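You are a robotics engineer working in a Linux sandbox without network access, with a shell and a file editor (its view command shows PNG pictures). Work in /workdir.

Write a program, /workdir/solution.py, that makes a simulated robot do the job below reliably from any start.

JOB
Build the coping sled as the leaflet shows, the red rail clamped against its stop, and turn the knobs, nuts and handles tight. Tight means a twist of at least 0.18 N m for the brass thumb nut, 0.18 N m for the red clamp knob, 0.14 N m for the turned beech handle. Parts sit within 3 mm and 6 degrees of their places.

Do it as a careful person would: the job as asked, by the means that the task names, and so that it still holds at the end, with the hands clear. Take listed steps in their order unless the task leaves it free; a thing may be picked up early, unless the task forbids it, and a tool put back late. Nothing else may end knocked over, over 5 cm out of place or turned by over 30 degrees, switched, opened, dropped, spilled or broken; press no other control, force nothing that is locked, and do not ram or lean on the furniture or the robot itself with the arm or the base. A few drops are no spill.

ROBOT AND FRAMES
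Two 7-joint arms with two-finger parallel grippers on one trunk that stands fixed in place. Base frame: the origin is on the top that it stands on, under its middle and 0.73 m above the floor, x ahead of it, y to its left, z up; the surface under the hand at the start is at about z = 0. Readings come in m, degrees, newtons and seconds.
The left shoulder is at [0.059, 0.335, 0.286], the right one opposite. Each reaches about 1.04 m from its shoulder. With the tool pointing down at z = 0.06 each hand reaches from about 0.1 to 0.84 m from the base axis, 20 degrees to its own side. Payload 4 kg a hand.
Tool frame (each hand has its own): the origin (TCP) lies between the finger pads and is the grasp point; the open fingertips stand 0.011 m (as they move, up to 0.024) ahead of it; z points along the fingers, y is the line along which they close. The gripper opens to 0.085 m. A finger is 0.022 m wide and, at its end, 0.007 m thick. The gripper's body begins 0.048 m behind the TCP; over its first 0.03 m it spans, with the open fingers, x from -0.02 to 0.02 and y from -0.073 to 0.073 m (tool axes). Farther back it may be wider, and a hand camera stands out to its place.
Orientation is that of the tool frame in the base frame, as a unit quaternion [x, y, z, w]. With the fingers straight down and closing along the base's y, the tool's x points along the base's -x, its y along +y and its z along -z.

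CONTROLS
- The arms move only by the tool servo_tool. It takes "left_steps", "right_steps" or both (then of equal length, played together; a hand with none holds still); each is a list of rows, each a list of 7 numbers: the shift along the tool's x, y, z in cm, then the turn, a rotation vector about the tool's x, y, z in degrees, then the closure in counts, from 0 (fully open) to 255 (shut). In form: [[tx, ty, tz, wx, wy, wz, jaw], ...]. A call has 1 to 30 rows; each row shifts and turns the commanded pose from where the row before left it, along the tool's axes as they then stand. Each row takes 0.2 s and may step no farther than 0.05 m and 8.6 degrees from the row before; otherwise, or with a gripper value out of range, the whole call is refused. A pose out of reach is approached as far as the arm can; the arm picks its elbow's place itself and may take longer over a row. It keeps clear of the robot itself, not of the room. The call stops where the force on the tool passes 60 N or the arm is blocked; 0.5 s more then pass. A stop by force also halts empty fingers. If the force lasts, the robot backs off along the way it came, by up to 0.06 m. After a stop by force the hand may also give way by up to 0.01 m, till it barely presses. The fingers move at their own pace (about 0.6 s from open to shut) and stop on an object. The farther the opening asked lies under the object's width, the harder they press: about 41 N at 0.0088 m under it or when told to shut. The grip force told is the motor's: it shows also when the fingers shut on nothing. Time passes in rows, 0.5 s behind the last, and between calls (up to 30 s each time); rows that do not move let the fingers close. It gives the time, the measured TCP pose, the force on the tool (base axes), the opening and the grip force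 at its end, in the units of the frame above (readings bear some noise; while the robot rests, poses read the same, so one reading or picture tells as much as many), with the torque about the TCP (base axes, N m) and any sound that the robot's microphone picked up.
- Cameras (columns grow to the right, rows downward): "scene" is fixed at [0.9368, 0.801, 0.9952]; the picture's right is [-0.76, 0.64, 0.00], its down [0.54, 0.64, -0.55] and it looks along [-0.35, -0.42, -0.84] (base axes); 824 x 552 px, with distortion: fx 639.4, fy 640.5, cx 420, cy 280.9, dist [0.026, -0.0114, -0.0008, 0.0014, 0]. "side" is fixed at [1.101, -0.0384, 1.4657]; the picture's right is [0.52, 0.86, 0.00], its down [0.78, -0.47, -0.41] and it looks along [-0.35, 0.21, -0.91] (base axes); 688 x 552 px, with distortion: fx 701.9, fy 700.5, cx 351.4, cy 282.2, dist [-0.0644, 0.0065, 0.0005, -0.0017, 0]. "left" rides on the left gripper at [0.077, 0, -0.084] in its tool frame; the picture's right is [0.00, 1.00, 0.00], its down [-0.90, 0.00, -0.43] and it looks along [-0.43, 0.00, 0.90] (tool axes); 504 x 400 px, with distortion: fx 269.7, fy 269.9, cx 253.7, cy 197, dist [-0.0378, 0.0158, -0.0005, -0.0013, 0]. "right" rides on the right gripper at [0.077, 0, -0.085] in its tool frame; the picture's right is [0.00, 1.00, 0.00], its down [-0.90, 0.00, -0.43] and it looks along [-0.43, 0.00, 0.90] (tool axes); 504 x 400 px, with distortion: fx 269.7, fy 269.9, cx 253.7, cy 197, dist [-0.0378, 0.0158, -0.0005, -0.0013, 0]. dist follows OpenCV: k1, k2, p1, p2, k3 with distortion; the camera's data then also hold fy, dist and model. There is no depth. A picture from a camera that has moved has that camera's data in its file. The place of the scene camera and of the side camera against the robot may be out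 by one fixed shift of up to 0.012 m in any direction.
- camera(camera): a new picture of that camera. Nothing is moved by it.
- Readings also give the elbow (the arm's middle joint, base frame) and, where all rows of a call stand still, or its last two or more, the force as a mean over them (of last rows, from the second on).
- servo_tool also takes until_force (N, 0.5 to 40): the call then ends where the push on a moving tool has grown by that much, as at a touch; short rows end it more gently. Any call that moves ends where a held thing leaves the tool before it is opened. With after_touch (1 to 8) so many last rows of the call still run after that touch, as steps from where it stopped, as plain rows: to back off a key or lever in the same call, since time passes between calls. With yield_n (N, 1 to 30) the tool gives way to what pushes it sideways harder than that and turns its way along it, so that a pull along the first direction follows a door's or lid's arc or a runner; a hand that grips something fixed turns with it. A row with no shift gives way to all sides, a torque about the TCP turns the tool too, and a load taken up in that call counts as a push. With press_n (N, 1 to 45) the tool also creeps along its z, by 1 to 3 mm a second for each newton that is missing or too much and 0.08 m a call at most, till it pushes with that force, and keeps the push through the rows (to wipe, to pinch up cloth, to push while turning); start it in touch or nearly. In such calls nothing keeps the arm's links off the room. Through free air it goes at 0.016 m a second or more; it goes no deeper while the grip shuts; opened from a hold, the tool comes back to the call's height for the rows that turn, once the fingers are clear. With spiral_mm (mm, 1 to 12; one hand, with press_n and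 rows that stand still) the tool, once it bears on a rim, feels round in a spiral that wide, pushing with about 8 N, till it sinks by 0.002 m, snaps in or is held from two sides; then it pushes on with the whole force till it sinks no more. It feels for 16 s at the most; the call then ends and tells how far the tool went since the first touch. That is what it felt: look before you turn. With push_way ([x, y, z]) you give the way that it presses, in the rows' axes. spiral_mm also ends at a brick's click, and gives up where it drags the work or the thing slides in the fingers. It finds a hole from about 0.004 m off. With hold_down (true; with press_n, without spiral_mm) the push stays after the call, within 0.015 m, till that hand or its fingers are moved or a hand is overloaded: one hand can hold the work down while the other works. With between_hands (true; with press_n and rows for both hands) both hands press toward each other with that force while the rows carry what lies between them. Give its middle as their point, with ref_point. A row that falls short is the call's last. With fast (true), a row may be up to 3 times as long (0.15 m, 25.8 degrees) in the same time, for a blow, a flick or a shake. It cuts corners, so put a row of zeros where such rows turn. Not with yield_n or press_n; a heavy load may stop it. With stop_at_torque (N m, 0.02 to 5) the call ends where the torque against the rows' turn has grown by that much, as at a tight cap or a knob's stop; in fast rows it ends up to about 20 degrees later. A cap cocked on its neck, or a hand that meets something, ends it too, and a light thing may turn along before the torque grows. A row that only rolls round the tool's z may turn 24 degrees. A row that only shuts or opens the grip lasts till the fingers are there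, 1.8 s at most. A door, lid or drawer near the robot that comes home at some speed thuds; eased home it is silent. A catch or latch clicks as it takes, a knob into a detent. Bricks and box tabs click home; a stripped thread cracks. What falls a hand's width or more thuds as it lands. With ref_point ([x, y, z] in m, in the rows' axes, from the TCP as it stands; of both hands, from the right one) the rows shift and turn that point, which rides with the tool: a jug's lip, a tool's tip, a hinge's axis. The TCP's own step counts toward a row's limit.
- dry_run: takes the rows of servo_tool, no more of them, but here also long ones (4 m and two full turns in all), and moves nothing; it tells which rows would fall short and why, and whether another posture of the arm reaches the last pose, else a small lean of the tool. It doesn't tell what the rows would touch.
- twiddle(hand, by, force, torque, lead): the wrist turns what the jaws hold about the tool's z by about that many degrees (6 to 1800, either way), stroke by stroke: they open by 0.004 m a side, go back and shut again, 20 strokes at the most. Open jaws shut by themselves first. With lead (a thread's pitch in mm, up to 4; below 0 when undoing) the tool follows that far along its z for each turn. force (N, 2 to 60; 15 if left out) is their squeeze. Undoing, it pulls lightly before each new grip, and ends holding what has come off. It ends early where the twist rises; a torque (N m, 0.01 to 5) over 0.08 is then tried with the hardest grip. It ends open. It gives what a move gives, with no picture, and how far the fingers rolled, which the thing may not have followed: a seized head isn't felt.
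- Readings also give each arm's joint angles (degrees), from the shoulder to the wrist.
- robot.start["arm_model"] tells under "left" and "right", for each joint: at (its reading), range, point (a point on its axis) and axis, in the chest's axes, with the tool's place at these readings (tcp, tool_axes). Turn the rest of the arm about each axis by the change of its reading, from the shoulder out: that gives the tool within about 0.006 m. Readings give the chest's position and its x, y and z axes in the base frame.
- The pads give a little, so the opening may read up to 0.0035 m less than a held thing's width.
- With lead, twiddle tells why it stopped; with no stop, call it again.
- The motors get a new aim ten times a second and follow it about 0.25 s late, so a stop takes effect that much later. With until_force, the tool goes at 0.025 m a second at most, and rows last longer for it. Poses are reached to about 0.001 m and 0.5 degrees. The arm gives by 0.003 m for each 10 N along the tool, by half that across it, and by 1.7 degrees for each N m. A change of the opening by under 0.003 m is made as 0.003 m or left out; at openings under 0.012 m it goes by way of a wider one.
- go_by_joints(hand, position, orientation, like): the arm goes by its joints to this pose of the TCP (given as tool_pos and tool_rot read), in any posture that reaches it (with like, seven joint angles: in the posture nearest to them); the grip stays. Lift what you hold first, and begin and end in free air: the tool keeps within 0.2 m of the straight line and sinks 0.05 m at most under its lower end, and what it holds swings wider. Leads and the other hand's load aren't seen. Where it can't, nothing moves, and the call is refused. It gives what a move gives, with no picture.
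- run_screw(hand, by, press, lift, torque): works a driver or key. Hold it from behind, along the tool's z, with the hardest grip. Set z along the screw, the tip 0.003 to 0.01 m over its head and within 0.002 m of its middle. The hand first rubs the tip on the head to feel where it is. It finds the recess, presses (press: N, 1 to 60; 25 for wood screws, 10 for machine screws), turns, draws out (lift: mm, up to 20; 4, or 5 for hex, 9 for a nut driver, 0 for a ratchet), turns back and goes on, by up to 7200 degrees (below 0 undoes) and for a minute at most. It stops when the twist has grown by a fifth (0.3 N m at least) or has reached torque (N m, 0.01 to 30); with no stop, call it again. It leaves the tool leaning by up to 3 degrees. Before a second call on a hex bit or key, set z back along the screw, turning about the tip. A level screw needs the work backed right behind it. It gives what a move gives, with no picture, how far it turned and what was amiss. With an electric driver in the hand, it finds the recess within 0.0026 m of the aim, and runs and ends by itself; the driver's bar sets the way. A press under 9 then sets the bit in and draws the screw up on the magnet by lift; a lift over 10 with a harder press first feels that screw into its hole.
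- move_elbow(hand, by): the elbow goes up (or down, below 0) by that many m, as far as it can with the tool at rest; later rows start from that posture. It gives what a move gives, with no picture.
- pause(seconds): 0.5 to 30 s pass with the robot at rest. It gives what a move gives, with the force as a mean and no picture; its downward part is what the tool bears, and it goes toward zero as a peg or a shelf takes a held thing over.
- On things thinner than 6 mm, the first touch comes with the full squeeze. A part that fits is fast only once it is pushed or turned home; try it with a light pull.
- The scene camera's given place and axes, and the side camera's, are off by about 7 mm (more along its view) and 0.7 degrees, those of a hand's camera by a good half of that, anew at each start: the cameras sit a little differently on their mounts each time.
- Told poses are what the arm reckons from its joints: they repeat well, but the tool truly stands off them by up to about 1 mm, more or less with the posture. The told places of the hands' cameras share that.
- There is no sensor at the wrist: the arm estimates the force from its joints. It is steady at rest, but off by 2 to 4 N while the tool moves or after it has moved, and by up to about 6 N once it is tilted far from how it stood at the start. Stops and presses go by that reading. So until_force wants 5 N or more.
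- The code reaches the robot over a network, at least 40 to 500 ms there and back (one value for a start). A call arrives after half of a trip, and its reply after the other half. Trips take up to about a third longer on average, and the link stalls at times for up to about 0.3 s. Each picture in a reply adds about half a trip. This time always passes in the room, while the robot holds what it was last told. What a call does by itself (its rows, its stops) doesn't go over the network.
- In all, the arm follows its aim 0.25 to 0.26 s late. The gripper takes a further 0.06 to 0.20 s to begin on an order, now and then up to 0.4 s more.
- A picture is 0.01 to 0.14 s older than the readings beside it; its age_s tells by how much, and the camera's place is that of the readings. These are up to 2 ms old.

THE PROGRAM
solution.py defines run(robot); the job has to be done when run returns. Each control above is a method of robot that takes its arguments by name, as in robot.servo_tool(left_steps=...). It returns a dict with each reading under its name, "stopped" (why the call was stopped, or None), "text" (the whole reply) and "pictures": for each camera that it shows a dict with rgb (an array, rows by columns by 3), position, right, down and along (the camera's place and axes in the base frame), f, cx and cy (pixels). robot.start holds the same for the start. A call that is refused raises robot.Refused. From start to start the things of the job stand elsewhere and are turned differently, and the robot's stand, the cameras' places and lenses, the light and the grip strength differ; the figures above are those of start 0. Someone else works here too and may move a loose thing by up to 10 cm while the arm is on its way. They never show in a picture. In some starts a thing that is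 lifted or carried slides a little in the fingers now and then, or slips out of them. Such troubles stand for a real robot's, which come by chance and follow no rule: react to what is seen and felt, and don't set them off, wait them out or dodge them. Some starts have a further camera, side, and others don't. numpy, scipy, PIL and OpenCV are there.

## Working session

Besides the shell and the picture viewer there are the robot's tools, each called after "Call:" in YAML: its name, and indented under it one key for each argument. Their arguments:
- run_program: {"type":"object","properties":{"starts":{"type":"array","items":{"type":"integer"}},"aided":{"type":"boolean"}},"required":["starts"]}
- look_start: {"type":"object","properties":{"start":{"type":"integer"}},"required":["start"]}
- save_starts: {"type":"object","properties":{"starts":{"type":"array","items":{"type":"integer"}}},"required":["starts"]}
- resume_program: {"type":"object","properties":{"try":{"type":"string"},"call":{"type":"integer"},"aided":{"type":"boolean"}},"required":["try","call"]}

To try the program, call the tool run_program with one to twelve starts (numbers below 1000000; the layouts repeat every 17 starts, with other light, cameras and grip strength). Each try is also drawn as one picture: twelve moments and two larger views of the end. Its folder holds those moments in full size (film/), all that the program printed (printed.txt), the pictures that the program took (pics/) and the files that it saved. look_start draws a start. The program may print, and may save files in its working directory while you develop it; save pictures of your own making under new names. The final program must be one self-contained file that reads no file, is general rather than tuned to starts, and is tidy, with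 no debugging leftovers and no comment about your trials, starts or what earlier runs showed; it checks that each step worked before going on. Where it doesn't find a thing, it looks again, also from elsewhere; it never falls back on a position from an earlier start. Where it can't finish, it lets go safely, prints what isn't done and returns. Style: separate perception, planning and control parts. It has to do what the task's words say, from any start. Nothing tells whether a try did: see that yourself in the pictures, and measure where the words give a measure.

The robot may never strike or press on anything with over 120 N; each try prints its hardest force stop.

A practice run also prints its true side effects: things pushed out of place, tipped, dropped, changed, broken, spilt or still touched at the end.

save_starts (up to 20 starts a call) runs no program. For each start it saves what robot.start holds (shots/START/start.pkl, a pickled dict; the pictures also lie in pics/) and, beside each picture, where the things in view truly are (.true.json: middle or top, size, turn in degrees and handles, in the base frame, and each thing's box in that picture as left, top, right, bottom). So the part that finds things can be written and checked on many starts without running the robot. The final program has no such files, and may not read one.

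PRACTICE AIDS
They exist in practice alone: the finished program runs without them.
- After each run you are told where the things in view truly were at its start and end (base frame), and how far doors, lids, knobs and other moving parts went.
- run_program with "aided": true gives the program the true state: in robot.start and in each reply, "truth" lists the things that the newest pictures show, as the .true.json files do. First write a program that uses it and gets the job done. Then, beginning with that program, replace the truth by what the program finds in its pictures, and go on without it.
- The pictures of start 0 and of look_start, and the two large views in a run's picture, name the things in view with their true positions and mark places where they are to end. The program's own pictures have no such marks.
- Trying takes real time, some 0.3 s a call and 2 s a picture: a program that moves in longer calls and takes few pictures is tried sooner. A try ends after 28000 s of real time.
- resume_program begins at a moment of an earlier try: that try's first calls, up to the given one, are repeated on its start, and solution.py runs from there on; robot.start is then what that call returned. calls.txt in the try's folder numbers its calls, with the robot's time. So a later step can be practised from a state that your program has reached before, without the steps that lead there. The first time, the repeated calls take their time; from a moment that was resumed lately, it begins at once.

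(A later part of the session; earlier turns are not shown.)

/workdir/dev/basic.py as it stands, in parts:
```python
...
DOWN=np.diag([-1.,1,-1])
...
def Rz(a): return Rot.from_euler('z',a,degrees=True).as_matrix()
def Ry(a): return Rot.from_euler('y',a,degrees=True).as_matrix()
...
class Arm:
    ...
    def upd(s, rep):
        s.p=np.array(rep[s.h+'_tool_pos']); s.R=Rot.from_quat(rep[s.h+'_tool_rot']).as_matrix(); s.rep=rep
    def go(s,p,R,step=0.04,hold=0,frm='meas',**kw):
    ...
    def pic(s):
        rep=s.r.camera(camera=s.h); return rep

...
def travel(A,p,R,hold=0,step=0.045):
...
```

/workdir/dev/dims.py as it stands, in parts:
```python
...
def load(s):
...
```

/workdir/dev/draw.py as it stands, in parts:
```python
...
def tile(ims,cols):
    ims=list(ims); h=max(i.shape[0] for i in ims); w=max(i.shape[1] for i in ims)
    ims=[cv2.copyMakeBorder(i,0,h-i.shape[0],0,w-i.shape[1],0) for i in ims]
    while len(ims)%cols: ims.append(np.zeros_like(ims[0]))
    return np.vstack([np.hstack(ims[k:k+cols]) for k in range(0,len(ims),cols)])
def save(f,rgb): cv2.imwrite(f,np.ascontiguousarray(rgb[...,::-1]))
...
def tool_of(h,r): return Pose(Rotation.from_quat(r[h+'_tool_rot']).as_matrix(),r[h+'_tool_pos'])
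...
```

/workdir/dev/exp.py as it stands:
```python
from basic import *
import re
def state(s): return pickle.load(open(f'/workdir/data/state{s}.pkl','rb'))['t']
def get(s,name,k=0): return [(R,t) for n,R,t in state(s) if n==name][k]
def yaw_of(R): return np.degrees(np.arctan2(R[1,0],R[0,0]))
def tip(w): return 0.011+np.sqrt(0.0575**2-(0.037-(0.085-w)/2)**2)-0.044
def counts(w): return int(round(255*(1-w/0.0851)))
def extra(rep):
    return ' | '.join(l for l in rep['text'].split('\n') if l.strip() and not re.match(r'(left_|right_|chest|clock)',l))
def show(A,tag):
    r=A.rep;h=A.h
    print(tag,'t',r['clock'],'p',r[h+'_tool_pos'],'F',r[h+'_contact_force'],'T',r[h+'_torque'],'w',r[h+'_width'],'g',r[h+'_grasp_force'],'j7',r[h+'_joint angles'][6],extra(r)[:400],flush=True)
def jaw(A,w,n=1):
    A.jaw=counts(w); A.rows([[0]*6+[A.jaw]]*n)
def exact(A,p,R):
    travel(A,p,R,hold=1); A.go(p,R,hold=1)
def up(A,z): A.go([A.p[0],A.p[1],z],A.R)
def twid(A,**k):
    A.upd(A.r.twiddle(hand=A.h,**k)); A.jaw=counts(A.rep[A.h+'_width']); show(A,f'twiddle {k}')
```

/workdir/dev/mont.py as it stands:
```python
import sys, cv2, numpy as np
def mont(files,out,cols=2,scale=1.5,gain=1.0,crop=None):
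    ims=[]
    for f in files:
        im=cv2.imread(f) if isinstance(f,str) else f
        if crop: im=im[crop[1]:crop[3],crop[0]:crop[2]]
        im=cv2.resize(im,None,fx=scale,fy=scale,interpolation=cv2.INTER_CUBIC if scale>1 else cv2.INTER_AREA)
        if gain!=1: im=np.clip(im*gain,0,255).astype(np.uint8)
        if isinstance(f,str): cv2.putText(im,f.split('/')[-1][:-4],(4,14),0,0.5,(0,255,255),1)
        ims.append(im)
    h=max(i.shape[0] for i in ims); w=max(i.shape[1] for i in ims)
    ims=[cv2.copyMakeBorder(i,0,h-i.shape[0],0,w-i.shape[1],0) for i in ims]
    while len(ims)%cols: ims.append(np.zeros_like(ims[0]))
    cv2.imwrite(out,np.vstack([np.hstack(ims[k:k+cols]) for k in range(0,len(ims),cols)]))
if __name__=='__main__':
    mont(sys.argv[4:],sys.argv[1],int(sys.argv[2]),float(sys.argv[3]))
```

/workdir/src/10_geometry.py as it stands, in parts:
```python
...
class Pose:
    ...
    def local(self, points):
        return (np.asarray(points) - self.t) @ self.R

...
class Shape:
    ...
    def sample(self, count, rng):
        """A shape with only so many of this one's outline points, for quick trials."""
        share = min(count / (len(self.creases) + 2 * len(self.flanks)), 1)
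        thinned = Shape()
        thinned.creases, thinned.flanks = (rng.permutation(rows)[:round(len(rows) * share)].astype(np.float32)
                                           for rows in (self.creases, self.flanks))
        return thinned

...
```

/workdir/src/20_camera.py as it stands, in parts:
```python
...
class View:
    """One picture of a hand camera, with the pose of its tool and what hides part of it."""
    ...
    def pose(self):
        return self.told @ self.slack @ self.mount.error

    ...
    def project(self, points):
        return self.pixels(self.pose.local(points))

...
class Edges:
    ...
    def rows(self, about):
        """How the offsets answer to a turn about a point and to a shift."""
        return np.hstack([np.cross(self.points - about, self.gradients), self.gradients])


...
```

Call:
run_program:
  starts: [0]

```text
start 0: the program ran to its end; ended at 234 s after 37 calls; force stops 0; side effects: none; picture: runs/007_start0/film.png
truly, at the start (base frame, m): sled base middle [0.565, 0.226, 0.037], turned 176.0 degrees; amber visor middle [0.563, -0.251, 0.023], turned -174.0 degrees; red trial rail middle [0.491, -0.182, 0.02], turned 96.0 degrees; pine backer block middle [0.64, -0.154, 0.02], turned -88.0 degrees; clamp bar middle [0.514, 0.393, 0.015], turned 16.0 degrees; walnut fence block middle [0.656, -0.012, 0.014], turned 167.0 degrees; yellow locking peg middle [0.451, -0.077, 0.032], turned -86.0 degrees; black collar middle [0.687, 0.384, 0.014], turned 89.0 degrees; visor pillar middle [0.424, 0.548, 0.029], turned -170.0 degrees; nylon washer middle [0.688, 0.444, 0.02], turned 89.0 degrees; walnut fence block middle [0.541, -0.088, 0.015], turned 96.0 degrees; yellow locking peg middle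 [0.55, -0.041, 0.031], turned 175.0 degrees; black collar middle [0.426, 0.392, 0.014], turned 80.0 degrees; visor pillar middle [0.707, 0.629, 0.008], turned 1.0 degrees; nylon washer middle [0.628, 0.445, 0.02], turned 89.0 degrees; brass thumb nut middle [0.627, 0.482, 0.017], turned -5.0 degrees
truly, at the end (base frame, m): sled base middle [0.558, 0.228, 0.037], turned 171.0 degrees; amber visor middle [0.563, -0.251, 0.023], turned -174.0 degrees; red trial rail middle [0.491, -0.182, 0.02], turned 96.0 degrees; pine backer block middle [0.64, -0.154, 0.02], turned -88.0 degrees; clamp bar middle [0.514, 0.393, 0.015], turned 16.0 degrees; walnut fence block middle [0.656, -0.012, 0.014], turned 167.0 degrees; yellow locking peg middle [0.451, -0.077, 0.032], turned -86.0 degrees; black collar middle [0.687, 0.384, 0.014], turned 89.0 degrees; visor pillar middle [0.424, 0.548, 0.029], turned -170.0 degrees; nylon washer middle [0.688, 0.444, 0.02], turned 89.0 degrees; walnut fence block middle [0.541, -0.088, 0.015], turned 96.0 degrees; yellow locking peg middle [0.55, -0.041, 0.031], turned 175.0 degrees; black collar middle [0.426, 0.392, 0.014], turned 80.0 degrees; visor pillar middle [0.707, 0.629, 0.008], turned 1.0 degrees; nylon washer middle [0.628, 0.445, 0.02], turned 89.0 degrees; brass thumb nut middle [0.627, 0.482, 0.017], turned -5.0 degrees
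at knob t 30.6 p [0.6629, 0.5557, 0.0455] F [2.3, 0.0, 2.0] T [-0.04, 0.31, -0.07] w 0.0548 g 0.1 j7 16.5 left joints allow a turn about the tool's z of: [180.0, -220.0]
grasp t 31.8 p [0.6629, 0.5557, 0.0457] F [2.3, 0.2, 2.4] T [-0.1, 0.33, -0.07] w 0.0381 g 36.5 j7 16.5 left joints allow a turn about the tool's z of: [180.0, -220.0]
over t 37.5 p [0.5278, 0.2491, 0.097] F [-0.1, 0.9, 0.8] T [-0.15, 0.06, -0.01] w 0.0381 g 36.6 j7 -15.4 left joints allow a turn about the tool's z of: [240.0, -220.0]
[0.52767063 0.24960644 0.05601773]
touch t 40.3 p [0.5277, 0.2489, 0.0912] F [1.2, -0.2, 2.2] T [0.02, 0.16, 0.06] w 0.0381 g 36.3 j7 -15.2 left joints allow a turn about the tool's z of: [240.0, -220.0] | stopped in row 10 (left hand): the force on the tool changed by as much as was asked; the commanded pose now lies on the row's line, as far along as the tool got
press t 41.9 p [0.5279, 0.2488, 0.0911] F [-2.6, 0.2, 8.1] T [-0.21, 0.01, 0.06] w 0.0381 g 36.3 j7 -15.5 left joints allow a turn about the tool's z of: [240.0, -220.0]
twiddle {'by': 180, 'lead': 1.25, 'force': 20} t 51.0 p [0.5291, 0.2502, 0.0859] F [0.7, -0.7, 1.7] T [0.16, 0.03, -0.22] w 0.0568 g 0.0 j7 132.5 fingers rolled: 180.0 | strokes: 2
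twiddle {'by': 720, 'lead': 1.25, 'force': 20} t 112.8 p [0.5273, 0.2508, 0.0846] F [-0.1, 0.7, 1.8] T [-0.03, -0.09, -0.12] w 0.0563 g 0.0 j7 133.7 fingers rolled: 720.0 | strokes: 5
twiddle {'by': 1800, 'lead': 1.25, 'force': 20, 'torque': 0.25} t 175.4 p [0.5251, 0.2529, 0.0835] F [1.9, 0.1, 1.3] T [0.18, 0.26, -0.17] w 0.0561 g 0.0 j7 168.4 fingers rolled: 760.0 | strokes: 5
twiddle {'by': 1800, 'lead': 1.25, 'force': 20, 'torque': 0.25} t 231.4 p [0.5237, 0.2539, 0.0823] F [1.5, -0.4, 0.8] T [0.06, 0.11, -0.17] w 0.0568 g 0.2 j7 87.9 fingers rolled: 476.0 | strokes: 5 | stopped: the twist at the wrist rose to the torque asked for
```

```bash
cd /workdir && ls runs/007_start0/pics/*.png | tr '\n' ' '; cat runs/007_start0/calls.txt | tail -22 | tr '\n' ';'; python3 dev/mont.py /tmp/a.png 4 1.0 $(ls runs/007_start0/pics/0[0-9][1-9]_*.png runs/007_start0/pics/0[1-9]0_*.png 2>/dev/null | sort)
```

```text
runs/007_start0/pics/000_left.png runs/007_start0/pics/000_right.png runs/007_start0/pics/000_scene.png runs/007_start0/pics/000_side.png runs/007_start0/pics/006_right.png runs/007_start0/pics/008_right.png runs/007_start0/pics/011_right.png runs/007_start0/pics/013_right.png runs/007_start0/pics/015_right.png runs/007_start0/pics/025_left.png runs/007_start0/pics/030_left.png runs/007_start0/pics/036_left.png runs/007_start0/pics/039_left.png runs/007_start0/pics/042_left.png runs/007_start0/pics/045_left.png runs/007_start0/pics/048_left.png 16 29.4 s servo_tool;17 30.6 s servo_tool;18 31.8 s servo_tool;19 33.1 s servo_tool;20 33.2 s camera;21 35.5 s servo_tool;22 36.5 s servo_tool;23 37.5 s servo_tool;24 37.7 s camera;25 40.3 s servo_tool;26 41.9 s servo_tool;27 51.0 s twiddle;28 51.1 s camera;29 112.8 s twiddle;30 112.9 s camera;31 175.4 s twiddle;32 175.5 s camera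;33 231.4 s twiddle;34 231.6 s camera;35 232.9 s servo_tool;36 234.0 s servo_tool;37 234.1 s camera;
```

View /tmp/a.png

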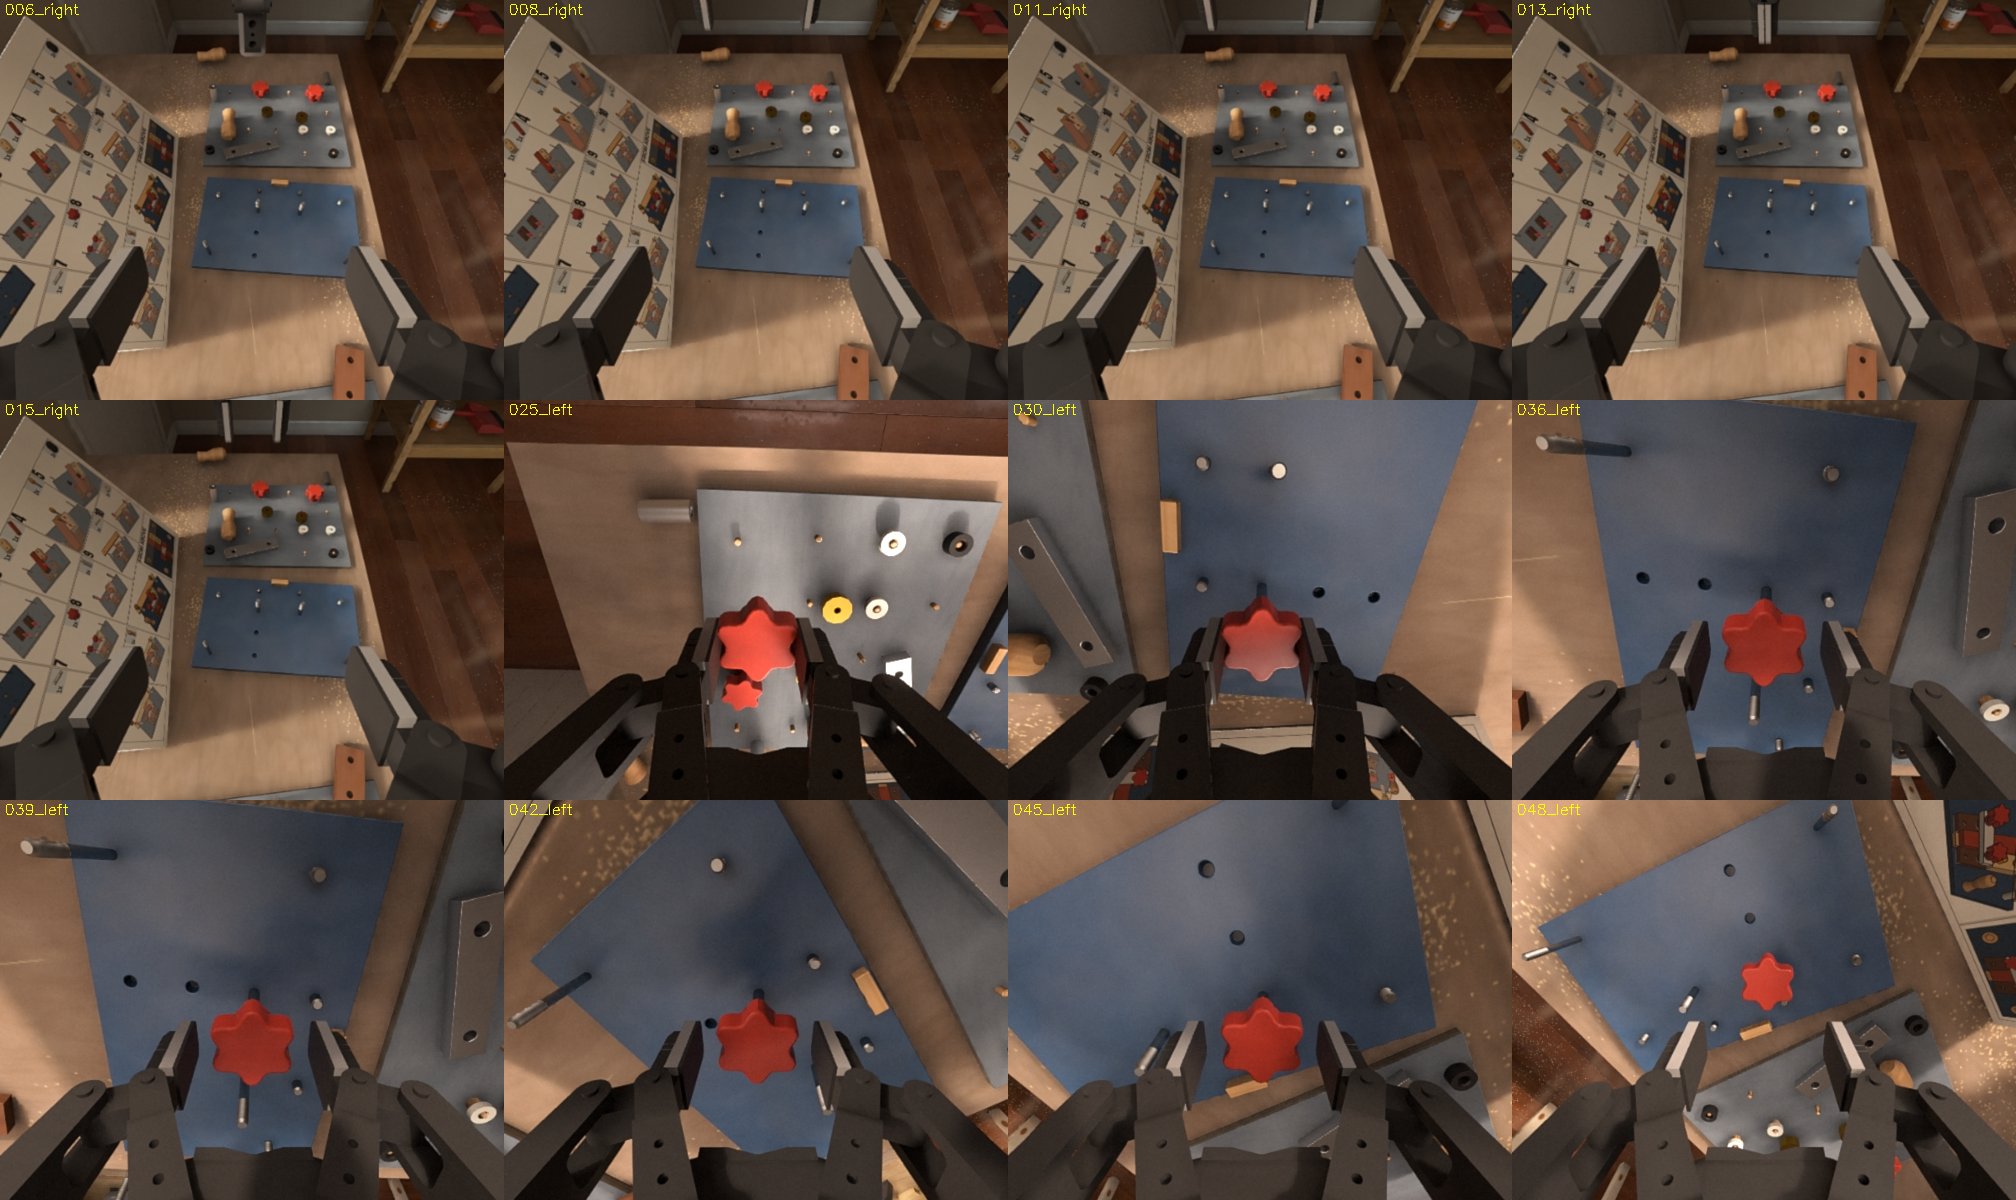

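```bash
cd /workdir && cat > solution.py <<'E'
import sys; sys.path.insert(0,'/workdir/dev')
from exp import *
def run(robot):
    L=Arm(robot,'left'); L.jaw=counts(0.028)
    def roll(deg,step=24,**k):
        n=int(np.ceil(abs(deg)/step)); return L.rows([[0,0,0,0,0,deg/n,L.jaw]]*n,**k)
    def sh(tag):
        r=L.rep; print(tag,r['clock'],np.round(L.p*1000,1),'F',r['left_contact_force'],'Tz',r['left_torque'][2],'w',r['left_width'],'j7',r['left_joint angles'][6],r['stopped'] and r['stopped'][:110],r.get('sound',''),flush=True)
    print([k for k in robot.start if 'allow' in k])
    roll(165,press_n=8); sh('first')
    for k in range(9):
        jaw(L,0.05); roll(-300); jaw(L,0.028); sh('regrip')
        roll(300,press_n=8,stop_at_torque=0.15); sh('stroke')
        if L.rep['stopped']: break
    jaw(L,0.05); roll(-180); jaw(L,0.028)
    for k in range(14):
        roll(8,step=4,press_n=20); sh('tight')
        if 'crack' in L.rep['text']: print(extra(L.rep)); break
    jaw(L,0.06); up(L,0.16); L.pic()
E
```

```text
(no output)
```

Call:
resume_program:
  try: "007_start0"
  call: 26

```text
start 0: the program ran to its end; ended at 88 s after 25 calls; force stops 0; side effects: none; picture: runs/008_start0/film.png
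truly, at the start (base frame, m): sled base middle [0.565, 0.226, 0.037], turned 176.0 degrees; amber visor middle [0.563, -0.251, 0.023], turned -174.0 degrees; red trial rail middle [0.491, -0.182, 0.02], turned 96.0 degrees; pine backer block middle [0.64, -0.154, 0.02], turned -88.0 degrees; clamp bar middle [0.514, 0.393, 0.015], turned 16.0 degrees; walnut fence block middle [0.656, -0.012, 0.014], turned 167.0 degrees; yellow locking peg middle [0.451, -0.077, 0.032], turned -86.0 degrees; black collar middle [0.687, 0.384, 0.014], turned 89.0 degrees; visor pillar middle [0.424, 0.548, 0.029], turned -170.0 degrees; nylon washer middle [0.688, 0.444, 0.02], turned 89.0 degrees; walnut fence block middle [0.541, -0.088, 0.015], turned 96.0 degrees; yellow locking peg middle [0.55, -0.041, 0.031], turned 175.0 degrees; black collar middle [0.426, 0.392, 0.014], turned 80.0 degrees; visor pillar middle [0.707, 0.629, 0.008], turned 1.0 degrees; nylon washer middle [0.628, 0.445, 0.02], turned 89.0 degrees; brass thumb nut middle [0.627, 0.482, 0.017], turned -5.0 degrees
truly, at the end (base frame, m): sled base middle [0.565, 0.227, 0.037], turned 176.0 degrees; amber visor middle [0.563, -0.251, 0.023], turned -174.0 degrees; red trial rail middle [0.491, -0.182, 0.02], turned 96.0 degrees; pine backer block middle [0.64, -0.154, 0.02], turned -88.0 degrees; clamp bar middle [0.514, 0.393, 0.015], turned 16.0 degrees; walnut fence block middle [0.656, -0.012, 0.014], turned 167.0 degrees; yellow locking peg middle [0.451, -0.077, 0.032], turned -86.0 degrees; black collar middle [0.687, 0.384, 0.014], turned 89.0 degrees; visor pillar middle [0.424, 0.548, 0.029], turned -170.0 degrees; nylon washer middle [0.688, 0.444, 0.02], turned 89.0 degrees; walnut fence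 block middle [0.541, -0.088, 0.015], turned 96.0 degrees; yellow locking peg middle [0.55, -0.041, 0.031], turned 175.0 degrees; black collar middle [0.426, 0.392, 0.014], turned 80.0 degrees; visor pillar middle [0.707, 0.629, 0.008], turned 1.0 degrees; nylon washer middle [0.628, 0.445, 0.02], turned 89.0 degrees; brass thumb nut middle [0.627, 0.482, 0.017], turned -5.0 degrees
["left joints allow a turn about the tool's z of"]
first 46.8 [528.1 248.9  90.5] F [-0.8, -0.4, 10.4] Tz -0.06 w 0.0381 j7 118.0 None 
regrip 54.4 [527.6 249.1  87.3] F [0.6, -0.9, 1.1] Tz -0.03 w 0.0381 j7 -97.8 None 
stroke 64.9 [528.6 249.2  86.3] F [0.4, 0.4, 0.7] Tz 0.01 w 0.0381 j7 125.0 stopped in row 13 (left hand): the torque grew by the amount asked; the commanded pose is now the measured one 
tight 71.3 [528.9 249.6  86.2] F [-3.9, -0.6, 19.1] Tz -0.01 w 0.0381 j7 -1.5 None 
tight 72.3 [529.  249.4  86.1] F [-3.5, -0.7, 19.5] Tz -0.13 w 0.0381 j7 5.3 None 
tight 73.3 [529.1 249.3  86.1] F [-6.2, 1.1, 20.4] Tz -0.01 w 0.0381 j7 11.8 None 
tight 74.4 [529.1 249.1  86.1] F [-5.8, 0.6, 20.6] Tz -0.05 w 0.0381 j7 18.5 None 
tight 75.4 [529.1 249.   86. ] F [-4.3, 0.2, 18.4] Tz -0.03 w 0.0381 j7 25.0 None 
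tight 76.4 [529.1 248.9  86. ] F [-5.1, 1.0, 20.3] Tz -0.11 w 0.0381 j7 31.6 None 
tight 77.4 [529.1 248.8  86. ] F [-2.6, 1.2, 20.3] Tz -0.09 w 0.0381 j7 38.0 None 
tight 78.5 [529.  248.7  86. ] F [-2.9, 0.6, 19.7] Tz 0.17 w 0.0381 j7 44.6 None 
tight 79.5 [528.7 248.7  86.3] F [-3.1, -0.9, 19.6] Tz 0.01 w 0.0381 j7 51.0 None 
tight 80.5 [528.7 248.6  86.3] F [-3.0, 0.0, 19.9] Tz 0.11 w 0.0381 j7 57.0 None 
tight 81.5 [528.6 248.6  86.3] F [-2.1, 1.0, 17.0] Tz 0.05 w 0.0381 j7 63.5 None 
tight 82.6 [528.6 248.5  86.2] F [-4.2, -0.4, 21.0] Tz -0.11 w 0.0381 j7 69.7 None 
tight 83.6 [528.5 248.4  86.2] F [-2.8, 0.8, 20.4] Tz 0.05 w 0.0381 j7 76.0 None 
tight 84.6 [528.4 248.3  86.2] F [-4.6, -1.6, 19.6] Tz -0.01 w 0.0381 j7 82.4 None
```

```bash
cd /workdir && cat runs/008*/printed.txt
```

```text
["left joints allow a turn about the tool's z of"]
first 46.8 [528.1 248.9  90.5] F [-0.8, -0.4, 10.4] Tz -0.06 w 0.0381 j7 118.0 None 
regrip 54.4 [527.6 249.1  87.3] F [0.6, -0.9, 1.1] Tz -0.03 w 0.0381 j7 -97.8 None 
stroke 64.9 [528.6 249.2  86.3] F [0.4, 0.4, 0.7] Tz 0.01 w 0.0381 j7 125.0 stopped in row 13 (left hand): the torque grew by the amount asked; the commanded pose is now the measured one 
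tight 71.3 [528.9 249.6  86.2] F [-3.9, -0.6, 19.1] Tz -0.01 w 0.0381 j7 -1.5 None 
tight 72.3 [529.  249.4  86.1] F [-3.5, -0.7, 19.5] Tz -0.13 w 0.0381 j7 5.3 None 
tight 73.3 [529.1 249.3  86.1] F [-6.2, 1.1, 20.4] Tz -0.01 w 0.0381 j7 11.8 None 
tight 74.4 [529.1 249.1  86.1] F [-5.8, 0.6, 20.6] Tz -0.05 w 0.0381 j7 18.5 None 
tight 75.4 [529.1 249.   86. ] F [-4.3, 0.2, 18.4] Tz -0.03 w 0.0381 j7 25.0 None 
tight 76.4 [529.1 248.9  86. ] F [-5.1, 1.0, 20.3] Tz -0.11 w 0.0381 j7 31.6 None 
tight 77.4 [529.1 248.8  86. ] F [-2.6, 1.2, 20.3] Tz -0.09 w 0.0381 j7 38.0 None 
tight 78.5 [529.  248.7  86. ] F [-2.9, 0.6, 19.7] Tz 0.17 w 0.0381 j7 44.6 None 
tight 79.5 [528.7 248.7  86.3] F [-3.1, -0.9, 19.6] Tz 0.01 w 0.0381 j7 51.0 None 
tight 80.5 [528.7 248.6  86.3] F [-3.0, 0.0, 19.9] Tz 0.11 w 0.0381 j7 57.0 None 
tight 81.5 [528.6 248.6  86.3] F [-2.1, 1.0, 17.0] Tz 0.05 w 0.0381 j7 63.5 None 
tight 82.6 [528.6 248.5  86.2] F [-4.2, -0.4, 21.0] Tz -0.11 w 0.0381 j7 69.7 None 
tight 83.6 [528.5 248.4  86.2] F [-2.8, 0.8, 20.4] Tz 0.05 w 0.0381 j7 76.0 None 
tight 84.6 [528.4 248.3  86.2] F [-4.6, -1.6, 19.6] Tz -0.01 w 0.0381 j7 82.4 None 
```

```bash
cd /workdir && cat > solution.py <<'E'
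import sys; sys.path.insert(0,'/workdir/dev')
from exp import *
def run(robot):
    L=Arm(robot,'left'); L.jaw=counts(0.028)
    def roll(deg,step=24,hold=0,**k):
        n=int(np.ceil(abs(deg)/step)); return L.rows([[0,0,0,0,0,deg/n,L.jaw]]*n+[[0]*6+[L.jaw]]*hold,**k)
    def sh(tag,full=False):
        r=L.rep; print(tag,r['clock'],'z',round(L.p[2]*1000,1),'yaw',round(yaw_of(L.R),1),'Fz',r['left_contact_force'][2],'Tz',r['left_torque'][2],'w',r['left_width'],(r['left_joint angles'],r['left_elbow'],r["left joints allow a turn about the tool's z of"]) if full else '',r['stopped'] and r['stopped'][:50] or '','CRACK' if 'crack' in r['text'] else '',flush=True)
    sh('start',1)
    roll(165,press_n=8); sh('first',1)
    for k in range(3):
        tz=[]
        for q in range(4): L.upd(robot.pause(seconds=[0.5,2,5][k])); tz.append(L.rep['left_torque'][2])
        print('pause',tz)
    for k in range(9):
        jaw(L,0.05); roll(-300); jaw(L,0.028); sh('regrip',k<2)
        for q in range(5):
            roll(60,hold=4,press_n=12); sh('  turn',q==4 and k<2)
        if L.p[2]<0.0828: break
    jaw(L,0.06); up(L,0.16); L.pic()
E
```

```text
(no output)
```

Call:
resume_program:
  try: "007_start0"
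  call: 26

```text
start 0: the program ran to its end; ended at 132 s after 32 calls; force stops 0; side effects: none; picture: runs/009_start0/film.png
truly, at the start (base frame, m): sled base middle [0.565, 0.226, 0.037], turned 176.0 degrees; amber visor middle [0.563, -0.251, 0.023], turned -174.0 degrees; red trial rail middle [0.491, -0.182, 0.02], turned 96.0 degrees; pine backer block middle [0.64, -0.154, 0.02], turned -88.0 degrees; clamp bar middle [0.514, 0.393, 0.015], turned 16.0 degrees; walnut fence block middle [0.656, -0.012, 0.014], turned 167.0 degrees; yellow locking peg middle [0.451, -0.077, 0.032], turned -86.0 degrees; black collar middle [0.687, 0.384, 0.014], turned 89.0 degrees; visor pillar middle [0.424, 0.548, 0.029], turned -170.0 degrees; nylon washer middle [0.688, 0.444, 0.02], turned 89.0 degrees; walnut fence block middle [0.541, -0.088, 0.015], turned 96.0 degrees; yellow locking peg middle [0.55, -0.041, 0.031], turned 175.0 degrees; black collar middle [0.426, 0.392, 0.014], turned 80.0 degrees; visor pillar middle [0.707, 0.629, 0.008], turned 1.0 degrees; nylon washer middle [0.628, 0.445, 0.02], turned 89.0 degrees; brass thumb nut middle [0.627, 0.482, 0.017], turned -5.0 degrees
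truly, at the end (base frame, m): sled base middle [0.566, 0.227, 0.037], turned 176.0 degrees; amber visor middle [0.563, -0.251, 0.023], turned -174.0 degrees; red trial rail middle [0.491, -0.182, 0.02], turned 96.0 degrees; pine backer block middle [0.64, -0.154, 0.02], turned -88.0 degrees; clamp bar middle [0.514, 0.393, 0.015], turned 16.0 degrees; walnut fence block middle [0.656, -0.012, 0.014], turned 167.0 degrees; yellow locking peg middle [0.451, -0.077, 0.032], turned -86.0 degrees; black collar middle [0.687, 0.384, 0.014], turned 89.0 degrees; visor pillar middle [0.424, 0.548, 0.029], turned -170.0 degrees; nylon washer middle [0.688, 0.444, 0.02], turned 89.0 degrees; walnut fence block middle [0.541, -0.088, 0.015], turned 96.0 degrees; yellow locking peg middle [0.55, -0.041, 0.031], turned 175.0 degrees; black collar middle [0.426, 0.392, 0.014], turned 80.0 degrees; visor pillar middle [0.707, 0.629, 0.008], turned 1.0 degrees; nylon washer middle [0.628, 0.445, 0.02], turned 89.0 degrees; brass thumb nut middle [0.627, 0.482, 0.017], turned -5.0 degrees
start 41.9 z 91.0 yaw 1.6 Fz 8.1 Tz 0.06 w 0.0381 ([5.6, 37.1, -6.0, 98.0, 4.9, 45.1, -15.5], [0.3132, 0.311, 0.622], [240.0, -220.0])  
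first 46.8 z 90.5 yaw -163.2 Fz 10.4 Tz -0.06 w 0.0381 ([-19.0, 47.4, -48.3, 96.8, 42.0, 55.7, 118.0], [0.347, 0.437, 0.5742], [70.0, -360.0])  
pause [-0.06, -0.06, -0.06, -0.06]
pause [-0.07, -0.08, -0.07, -0.07]
pause [-0.08, -0.04, -0.06, -0.06]
regrip 92.0 z 87.3 yaw 136.7 Fz 1.4 Tz -0.13 w 0.0381 ([49.0, 55.6, 70.4, 100.0, -56.9, 68.0, -98.3], [0.298, 0.072, 0.5181], [360.0, -80.0])  
  turn 95.0 z 87.1 yaw 76.8 Fz 12.2 Tz 0.09 w 0.0381   
  turn 98.0 z 86.9 yaw 16.6 Fz 11.4 Tz 0.02 w 0.0381   
  turn 101.0 z 86.7 yaw -43.4 Fz 12.8 Tz -0.05 w 0.0381   
  turn 103.9 z 86.5 yaw -103.5 Fz 12.8 Tz -0.05 w 0.0381   
  turn 106.9 z 86.4 yaw -163.1 Fz 12.4 Tz 0.07 w 0.0381 ([1.1, 38.4, -13.4, 97.8, 12.1, 45.2, 142.9], [0.3202, 0.3312, 0.6159], [70.0, -360.0])  
regrip 114.4 z 80.9 yaw 136.8 Fz 1.0 Tz -0.06 w 0.0381 ([51.0, 62.7, 79.1, 100.1, -64.2, 75.8, -93.6], [0.305, 0.044, 0.4731], [360.0, -90.0])  
  turn 117.3 z 80.7 yaw 76.8 Fz 11.5 Tz -0.11 w 0.0381   
  turn 120.3 z 80.5 yaw 16.7 Fz 11.7 Tz -0.06 w 0.0381   
  turn 123.3 z 80.3 yaw -43.1 Fz 13.0 Tz -0.14 w 0.0381   
  turn 126.3 z 80.2 yaw -103.2 Fz 12.3 Tz 0.05 w 0.0381   
  turn 129.3 z 79.9 yaw -163.3 Fz 12.0 Tz 0.05 w 0.0381 ([8.7, 38.0, -1.5, 98.5, 1.3, 43.3, 152.5], [0.3169, 0.296, 0.6169], [70.0, -360.0])
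```

```bash
cd /workdir && cat > solution.py <<'E'
import sys; sys.path.insert(0,'/workdir/dev')
from exp import *
def run(robot):
    L=Arm(robot,'left'); L.jaw=counts(0.05)
    def roll(deg,step=24,hold=0,**k):
        n=int(np.ceil(abs(deg)/step)); return L.rows([[0,0,0,0,0,deg/n,L.jaw]]*n+[[0]*6+[L.jaw]]*hold,**k)
    def sh(tag,full=False):
        r=L.rep; print(tag,r['clock'],'z',round(L.p[2]*1000,1),'yaw',round(yaw_of(L.R),1),'Fz',r['left_contact_force'][2],'Tz',r['left_torque'][2],'w',r['left_width'],(r['left_joint angles'],r['left_elbow']) if full else '',r['stopped'] and r['stopped'][:50] or '','CRACK' if 'crack' in r['text'] else '',flush=True)
    sh('start',1)
    roll(-300); L.upd(robot.move_elbow(hand='left',by=0.3)); sh('elbow',1); jaw(L,0.028); z0=L.p[2]
    roll(300,press_n=10); sh('stroke',1)
    L.rows([[0,0,-0.3,0,0,0,L.jaw]]); jaw(L,0.05); sh('open'); roll(-300); L.go([L.p[0],L.p[1],z0-0.001],L.R); jaw(L,0.028); sh('regrip',1)
    for q in range(24):
        roll(30 if q<4 else 10,step=10,hold=2,press_n=25); sh('turn')
        if 'crack' in L.rep['text']: print(extra(L.rep)); break
    L.rows([[0,0,-0.7,0,0,0,L.jaw]]); jaw(L,0.06); up(L,0.16); L.pic()
    R=Arm(robot,'right'); out=[]
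    def pic(A):
        rep=A.pic(); out.append((A.h,rep['pictures'][A.h],{**{k:v for k,v in R.rep.items() if k.startswith('right')},**{k:v for k,v in L.rep.items() if k.startswith('left')}}))
    travel(L,[0.52,0.3,0.2],Rz(180)@DOWN)
    travel(R,[0.52,0.0,0.36],Rz(-90)@Ry(80)@DOWN,hold=1)
    pic(R)
    travel(L,[0.52,0.3,0.2],Rz(-90)@DOWN,hold=1); pic(R)
    jaw(L,0.0); pic(R)
    pickle.dump(out,open('hand.pkl','wb'))
E
```

```text
(no output)
```

Call:
resume_program:
  try: "007_start0"
  call: 31

```text
start 0: the program ran to its end; ended at 252 s after 44 calls; force stops 0; side effects: none; picture: runs/010_start0/film.png
truly, at the start (base frame, m): sled base middle [0.565, 0.226, 0.037], turned 176.0 degrees; amber visor middle [0.563, -0.251, 0.023], turned -174.0 degrees; red trial rail middle [0.491, -0.182, 0.02], turned 96.0 degrees; pine backer block middle [0.64, -0.154, 0.02], turned -88.0 degrees; clamp bar middle [0.514, 0.393, 0.015], turned 16.0 degrees; walnut fence block middle [0.656, -0.012, 0.014], turned 167.0 degrees; yellow locking peg middle [0.451, -0.077, 0.032], turned -86.0 degrees; black collar middle [0.687, 0.384, 0.014], turned 89.0 degrees; visor pillar middle [0.424, 0.548, 0.029], turned -170.0 degrees; nylon washer middle [0.688, 0.444, 0.02], turned 89.0 degrees; walnut fence block middle [0.541, -0.088, 0.015], turned 96.0 degrees; yellow locking peg middle [0.55, -0.041, 0.031], turned 175.0 degrees; black collar middle [0.426, 0.392, 0.014], turned 80.0 degrees; visor pillar middle [0.707, 0.629, 0.008], turned 1.0 degrees; nylon washer middle [0.628, 0.445, 0.02], turned 89.0 degrees; brass thumb nut middle [0.627, 0.482, 0.017], turned -5.0 degrees
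truly, at the end (base frame, m): sled base middle [0.555, 0.218, 0.037], turned 156.0 degrees; amber visor middle [0.563, -0.251, 0.023], turned -174.0 degrees; red trial rail middle [0.491, -0.182, 0.02], turned 96.0 degrees; pine backer block middle [0.64, -0.154, 0.02], turned -88.0 degrees; clamp bar middle [0.514, 0.394, 0.015], turned 16.0 degrees; walnut fence block middle [0.656, -0.012, 0.014], turned 167.0 degrees; yellow locking peg middle [0.451, -0.077, 0.032], turned -86.0 degrees; black collar middle [0.687, 0.385, 0.014], turned 89.0 degrees; visor pillar middle [0.424, 0.549, 0.029], turned -170.0 degrees; nylon washer middle [0.688, 0.445, 0.02], turned 89.0 degrees; walnut fence block middle [0.541, -0.088, 0.015], turned 96.0 degrees; yellow locking peg middle [0.55, -0.041, 0.031], turned 175.0 degrees; black collar middle [0.426, 0.393, 0.014], turned 80.0 degrees; visor pillar middle [0.707, 0.629, 0.008], turned 1.0 degrees; nylon washer middle [0.628, 0.446, 0.02], turned 89.0 degrees; brass thumb nut middle [0.627, 0.483, 0.017], turned -5.0 degrees
start 175.4 z 83.6 yaw 141.4 Fz 1.3 Tz -0.17 w 0.0561 ([-24.5, 51.8, -56.9, 98.3, 49.4, 57.9, 168.4], [0.3542, 0.473, 0.55])  
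elbow 182.6 z 84.1 yaw 81.2 Fz 1.4 Tz -0.06 w 0.0499 ([22.8, 38.0, 21.6, 100.2, -20.0, 45.0, -72.5], [0.303, 0.2338, 0.6161])  
stroke 192.3 z 82.9 yaw 141.2 Fz 8.6 Tz 0.0 w 0.0381 ([-24.1, 52.2, -57.2, 98.0, 50.1, 58.8, 167.9], [0.3572, 0.472, 0.5481])  
open 194.1 z 81.6 yaw 141.2 Fz 1.2 Tz 0.05 w 0.0499   
regrip 200.8 z 83.7 yaw 81.0 Fz 2.4 Tz -0.15 w 0.0381 ([44.9, 50.2, 61.4, 101.3, -51.9, 60.9, -45.2], [0.2979, 0.1048, 0.551])  
turn 202.6 z 83.6 yaw 51.4 Fz 25.6 Tz -0.13 w 0.0381   
turn 204.4 z 83.4 yaw 21.6 Fz 25.5 Tz -0.22 w 0.0381   
turn 206.2 z 83.2 yaw -8.6 Fz 24.7 Tz -0.16 w 0.0381   
turn 208.0 z 83.0 yaw -38.8 Fz 23.8 Tz 0.06 w 0.0381   
turn 209.3 z 82.9 yaw -48.9 Fz 26.4 Tz -0.06 w 0.0381   
turn 210.6 z 82.9 yaw -58.4 Fz 25.2 Tz 0.05 w 0.0381   
turn 211.9 z 82.8 yaw -68.5 Fz 24.5 Tz 0.0 w 0.0381   
turn 213.2 z 82.7 yaw -78.7 Fz 24.5 Tz -0.03 w 0.0381   
turn 214.4 z 82.6 yaw -88.7 Fz 23.5 Tz -0.15 w 0.0381   
turn 215.7 z 82.5 yaw -98.4 Fz 25.0 Tz 0.08 w 0.0381   
turn 217.0 z 82.3 yaw -108.3 Fz 23.4 Tz 0.15 w 0.0381   
turn 218.3 z 82.1 yaw -117.6 Fz 24.3 Tz 0.64 w 0.0381   
turn 219.6 z 82.1 yaw -126.6 Fz 24.7 Tz 1.1 w 0.0387   
turn 220.9 z 80.1 yaw -136.7 Fz 25.9 Tz 1.15 w 0.0405   
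turn 222.2 z 78.1 yaw -146.8 Fz 23.1 Tz 1.05 w 0.0425   
turn 223.4 z 75.9 yaw -157.3 Fz 22.5 Tz 0.78 w 0.0429   
turn 224.7 z 74.3 yaw -167.9 Fz 24.4 Tz 0.6 w 0.042   
turn 226.0 z 72.4 yaw -178.2 Fz 24.3 Tz 0.32 w 0.04   
turn 227.3 z 70.9 yaw 172.6 Fz 24.0 Tz 0.93 w 0.0381   
turn 228.6 z 69.5 yaw 163.7 Fz 23.0 Tz 1.16 w 0.04   
turn 229.9 z 68.8 yaw 153.2 Fz 26.5 Tz 1.02 w 0.0407   
turn 231.1 z 67.6 yaw 143.0 Fz 23.8 Tz 0.96 w 0.0416   
turn 232.4 z 65.4 yaw 133.0 Fz 23.0 Tz 0.63 w 0.0425   
turn 233.7 z 64.0 yaw 122.4 Fz 22.8 Tz 0.51 w 0.042
```

```bash
cd /workdir
python3 dev/mont.py /tmp/a.png 3 1.3 $(ls runs/010_start0/pics/*_right.png | tail -3)
```

```text
(no output)
```

View /tmp/a.png

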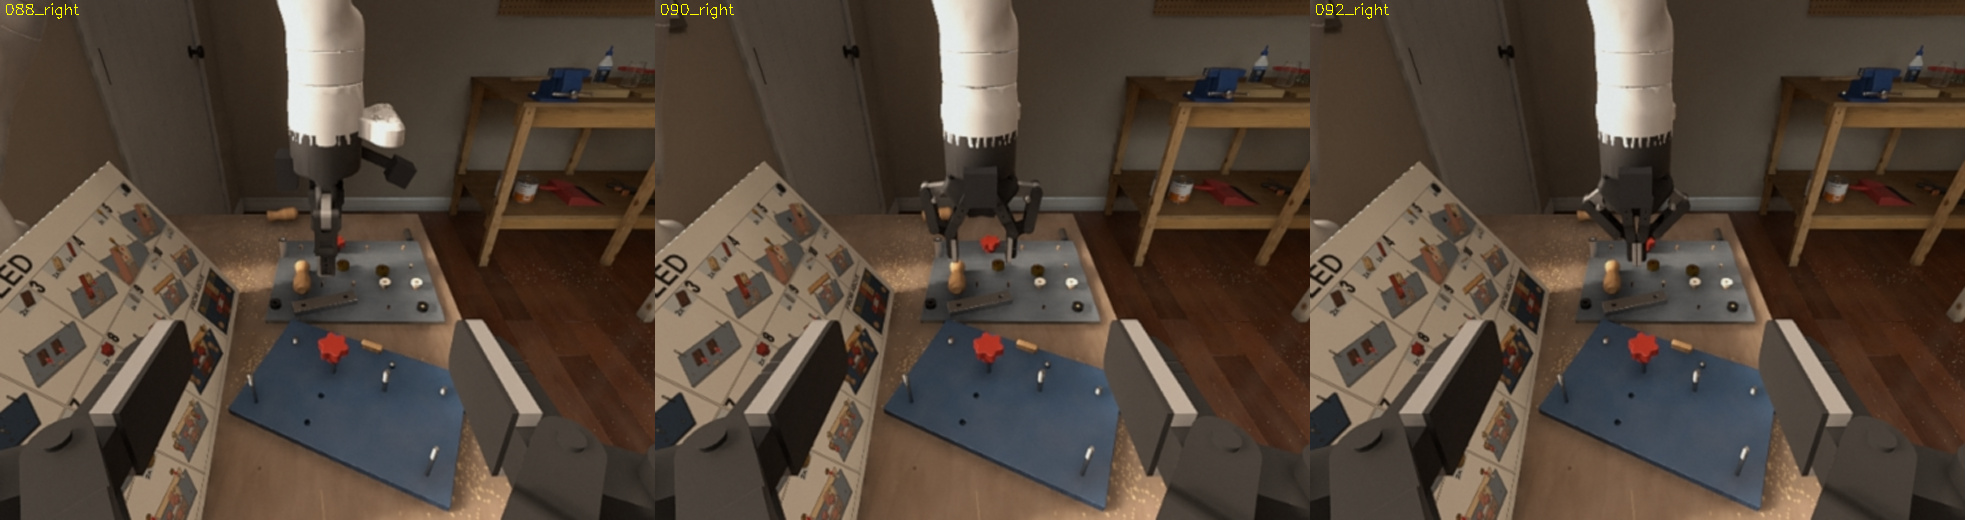

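```bash
cd /workdir/dev && export OMP_NUM_THREADS=1 && cat > t6.py <<'E'
from dims import *
S=pickle.load(open('/workdir/runs/010_start0/hand.pkl','rb')); _,mounts,_,_=load(0); ims=[]
for k,(h,p,r) in enumerate(S):
    v=View(p,mounts['right'],0.085); T=tool_of('left',r)
    a=np.arange(-110,120,0.4); z=np.arange(-330,40,0.4); A,Z=np.meshgrid(a,z)
    P=np.stack([A,0*A,Z] if k==0 else [0*A,A,Z],-1)*MM
    im=(255*(v.sample(v.rgb.astype(np.float32),v.project(T(P)))/255)**0.55).astype(np.uint8)
    for g in range(-100,120,20):
        u=int((g+110)/0.4); im[::4,u]=(0,255,255); cv2.putText(im,str(g),(u-12,12),0,0.38,(255,255,0),1)
    for g in range(-320,40,20):
        u=int((g+330)/0.4); im[u,::4]=(0,255,255); cv2.putText(im,str(g),(0,u),0,0.38,(255,255,0),1)
    print(T.local(v.pose.t),r['left_width']); ims.append(im)
save('/tmp/a.png',tile(ims,3))
E
python3 t6.py
```

```text
[ 0.00229916  0.36464996 -0.24668186] 0.0601
[-0.36338897  0.00446654 -0.24960507] 0.0601
[-0.36348229  0.00498082 -0.24980403] 0.0
```

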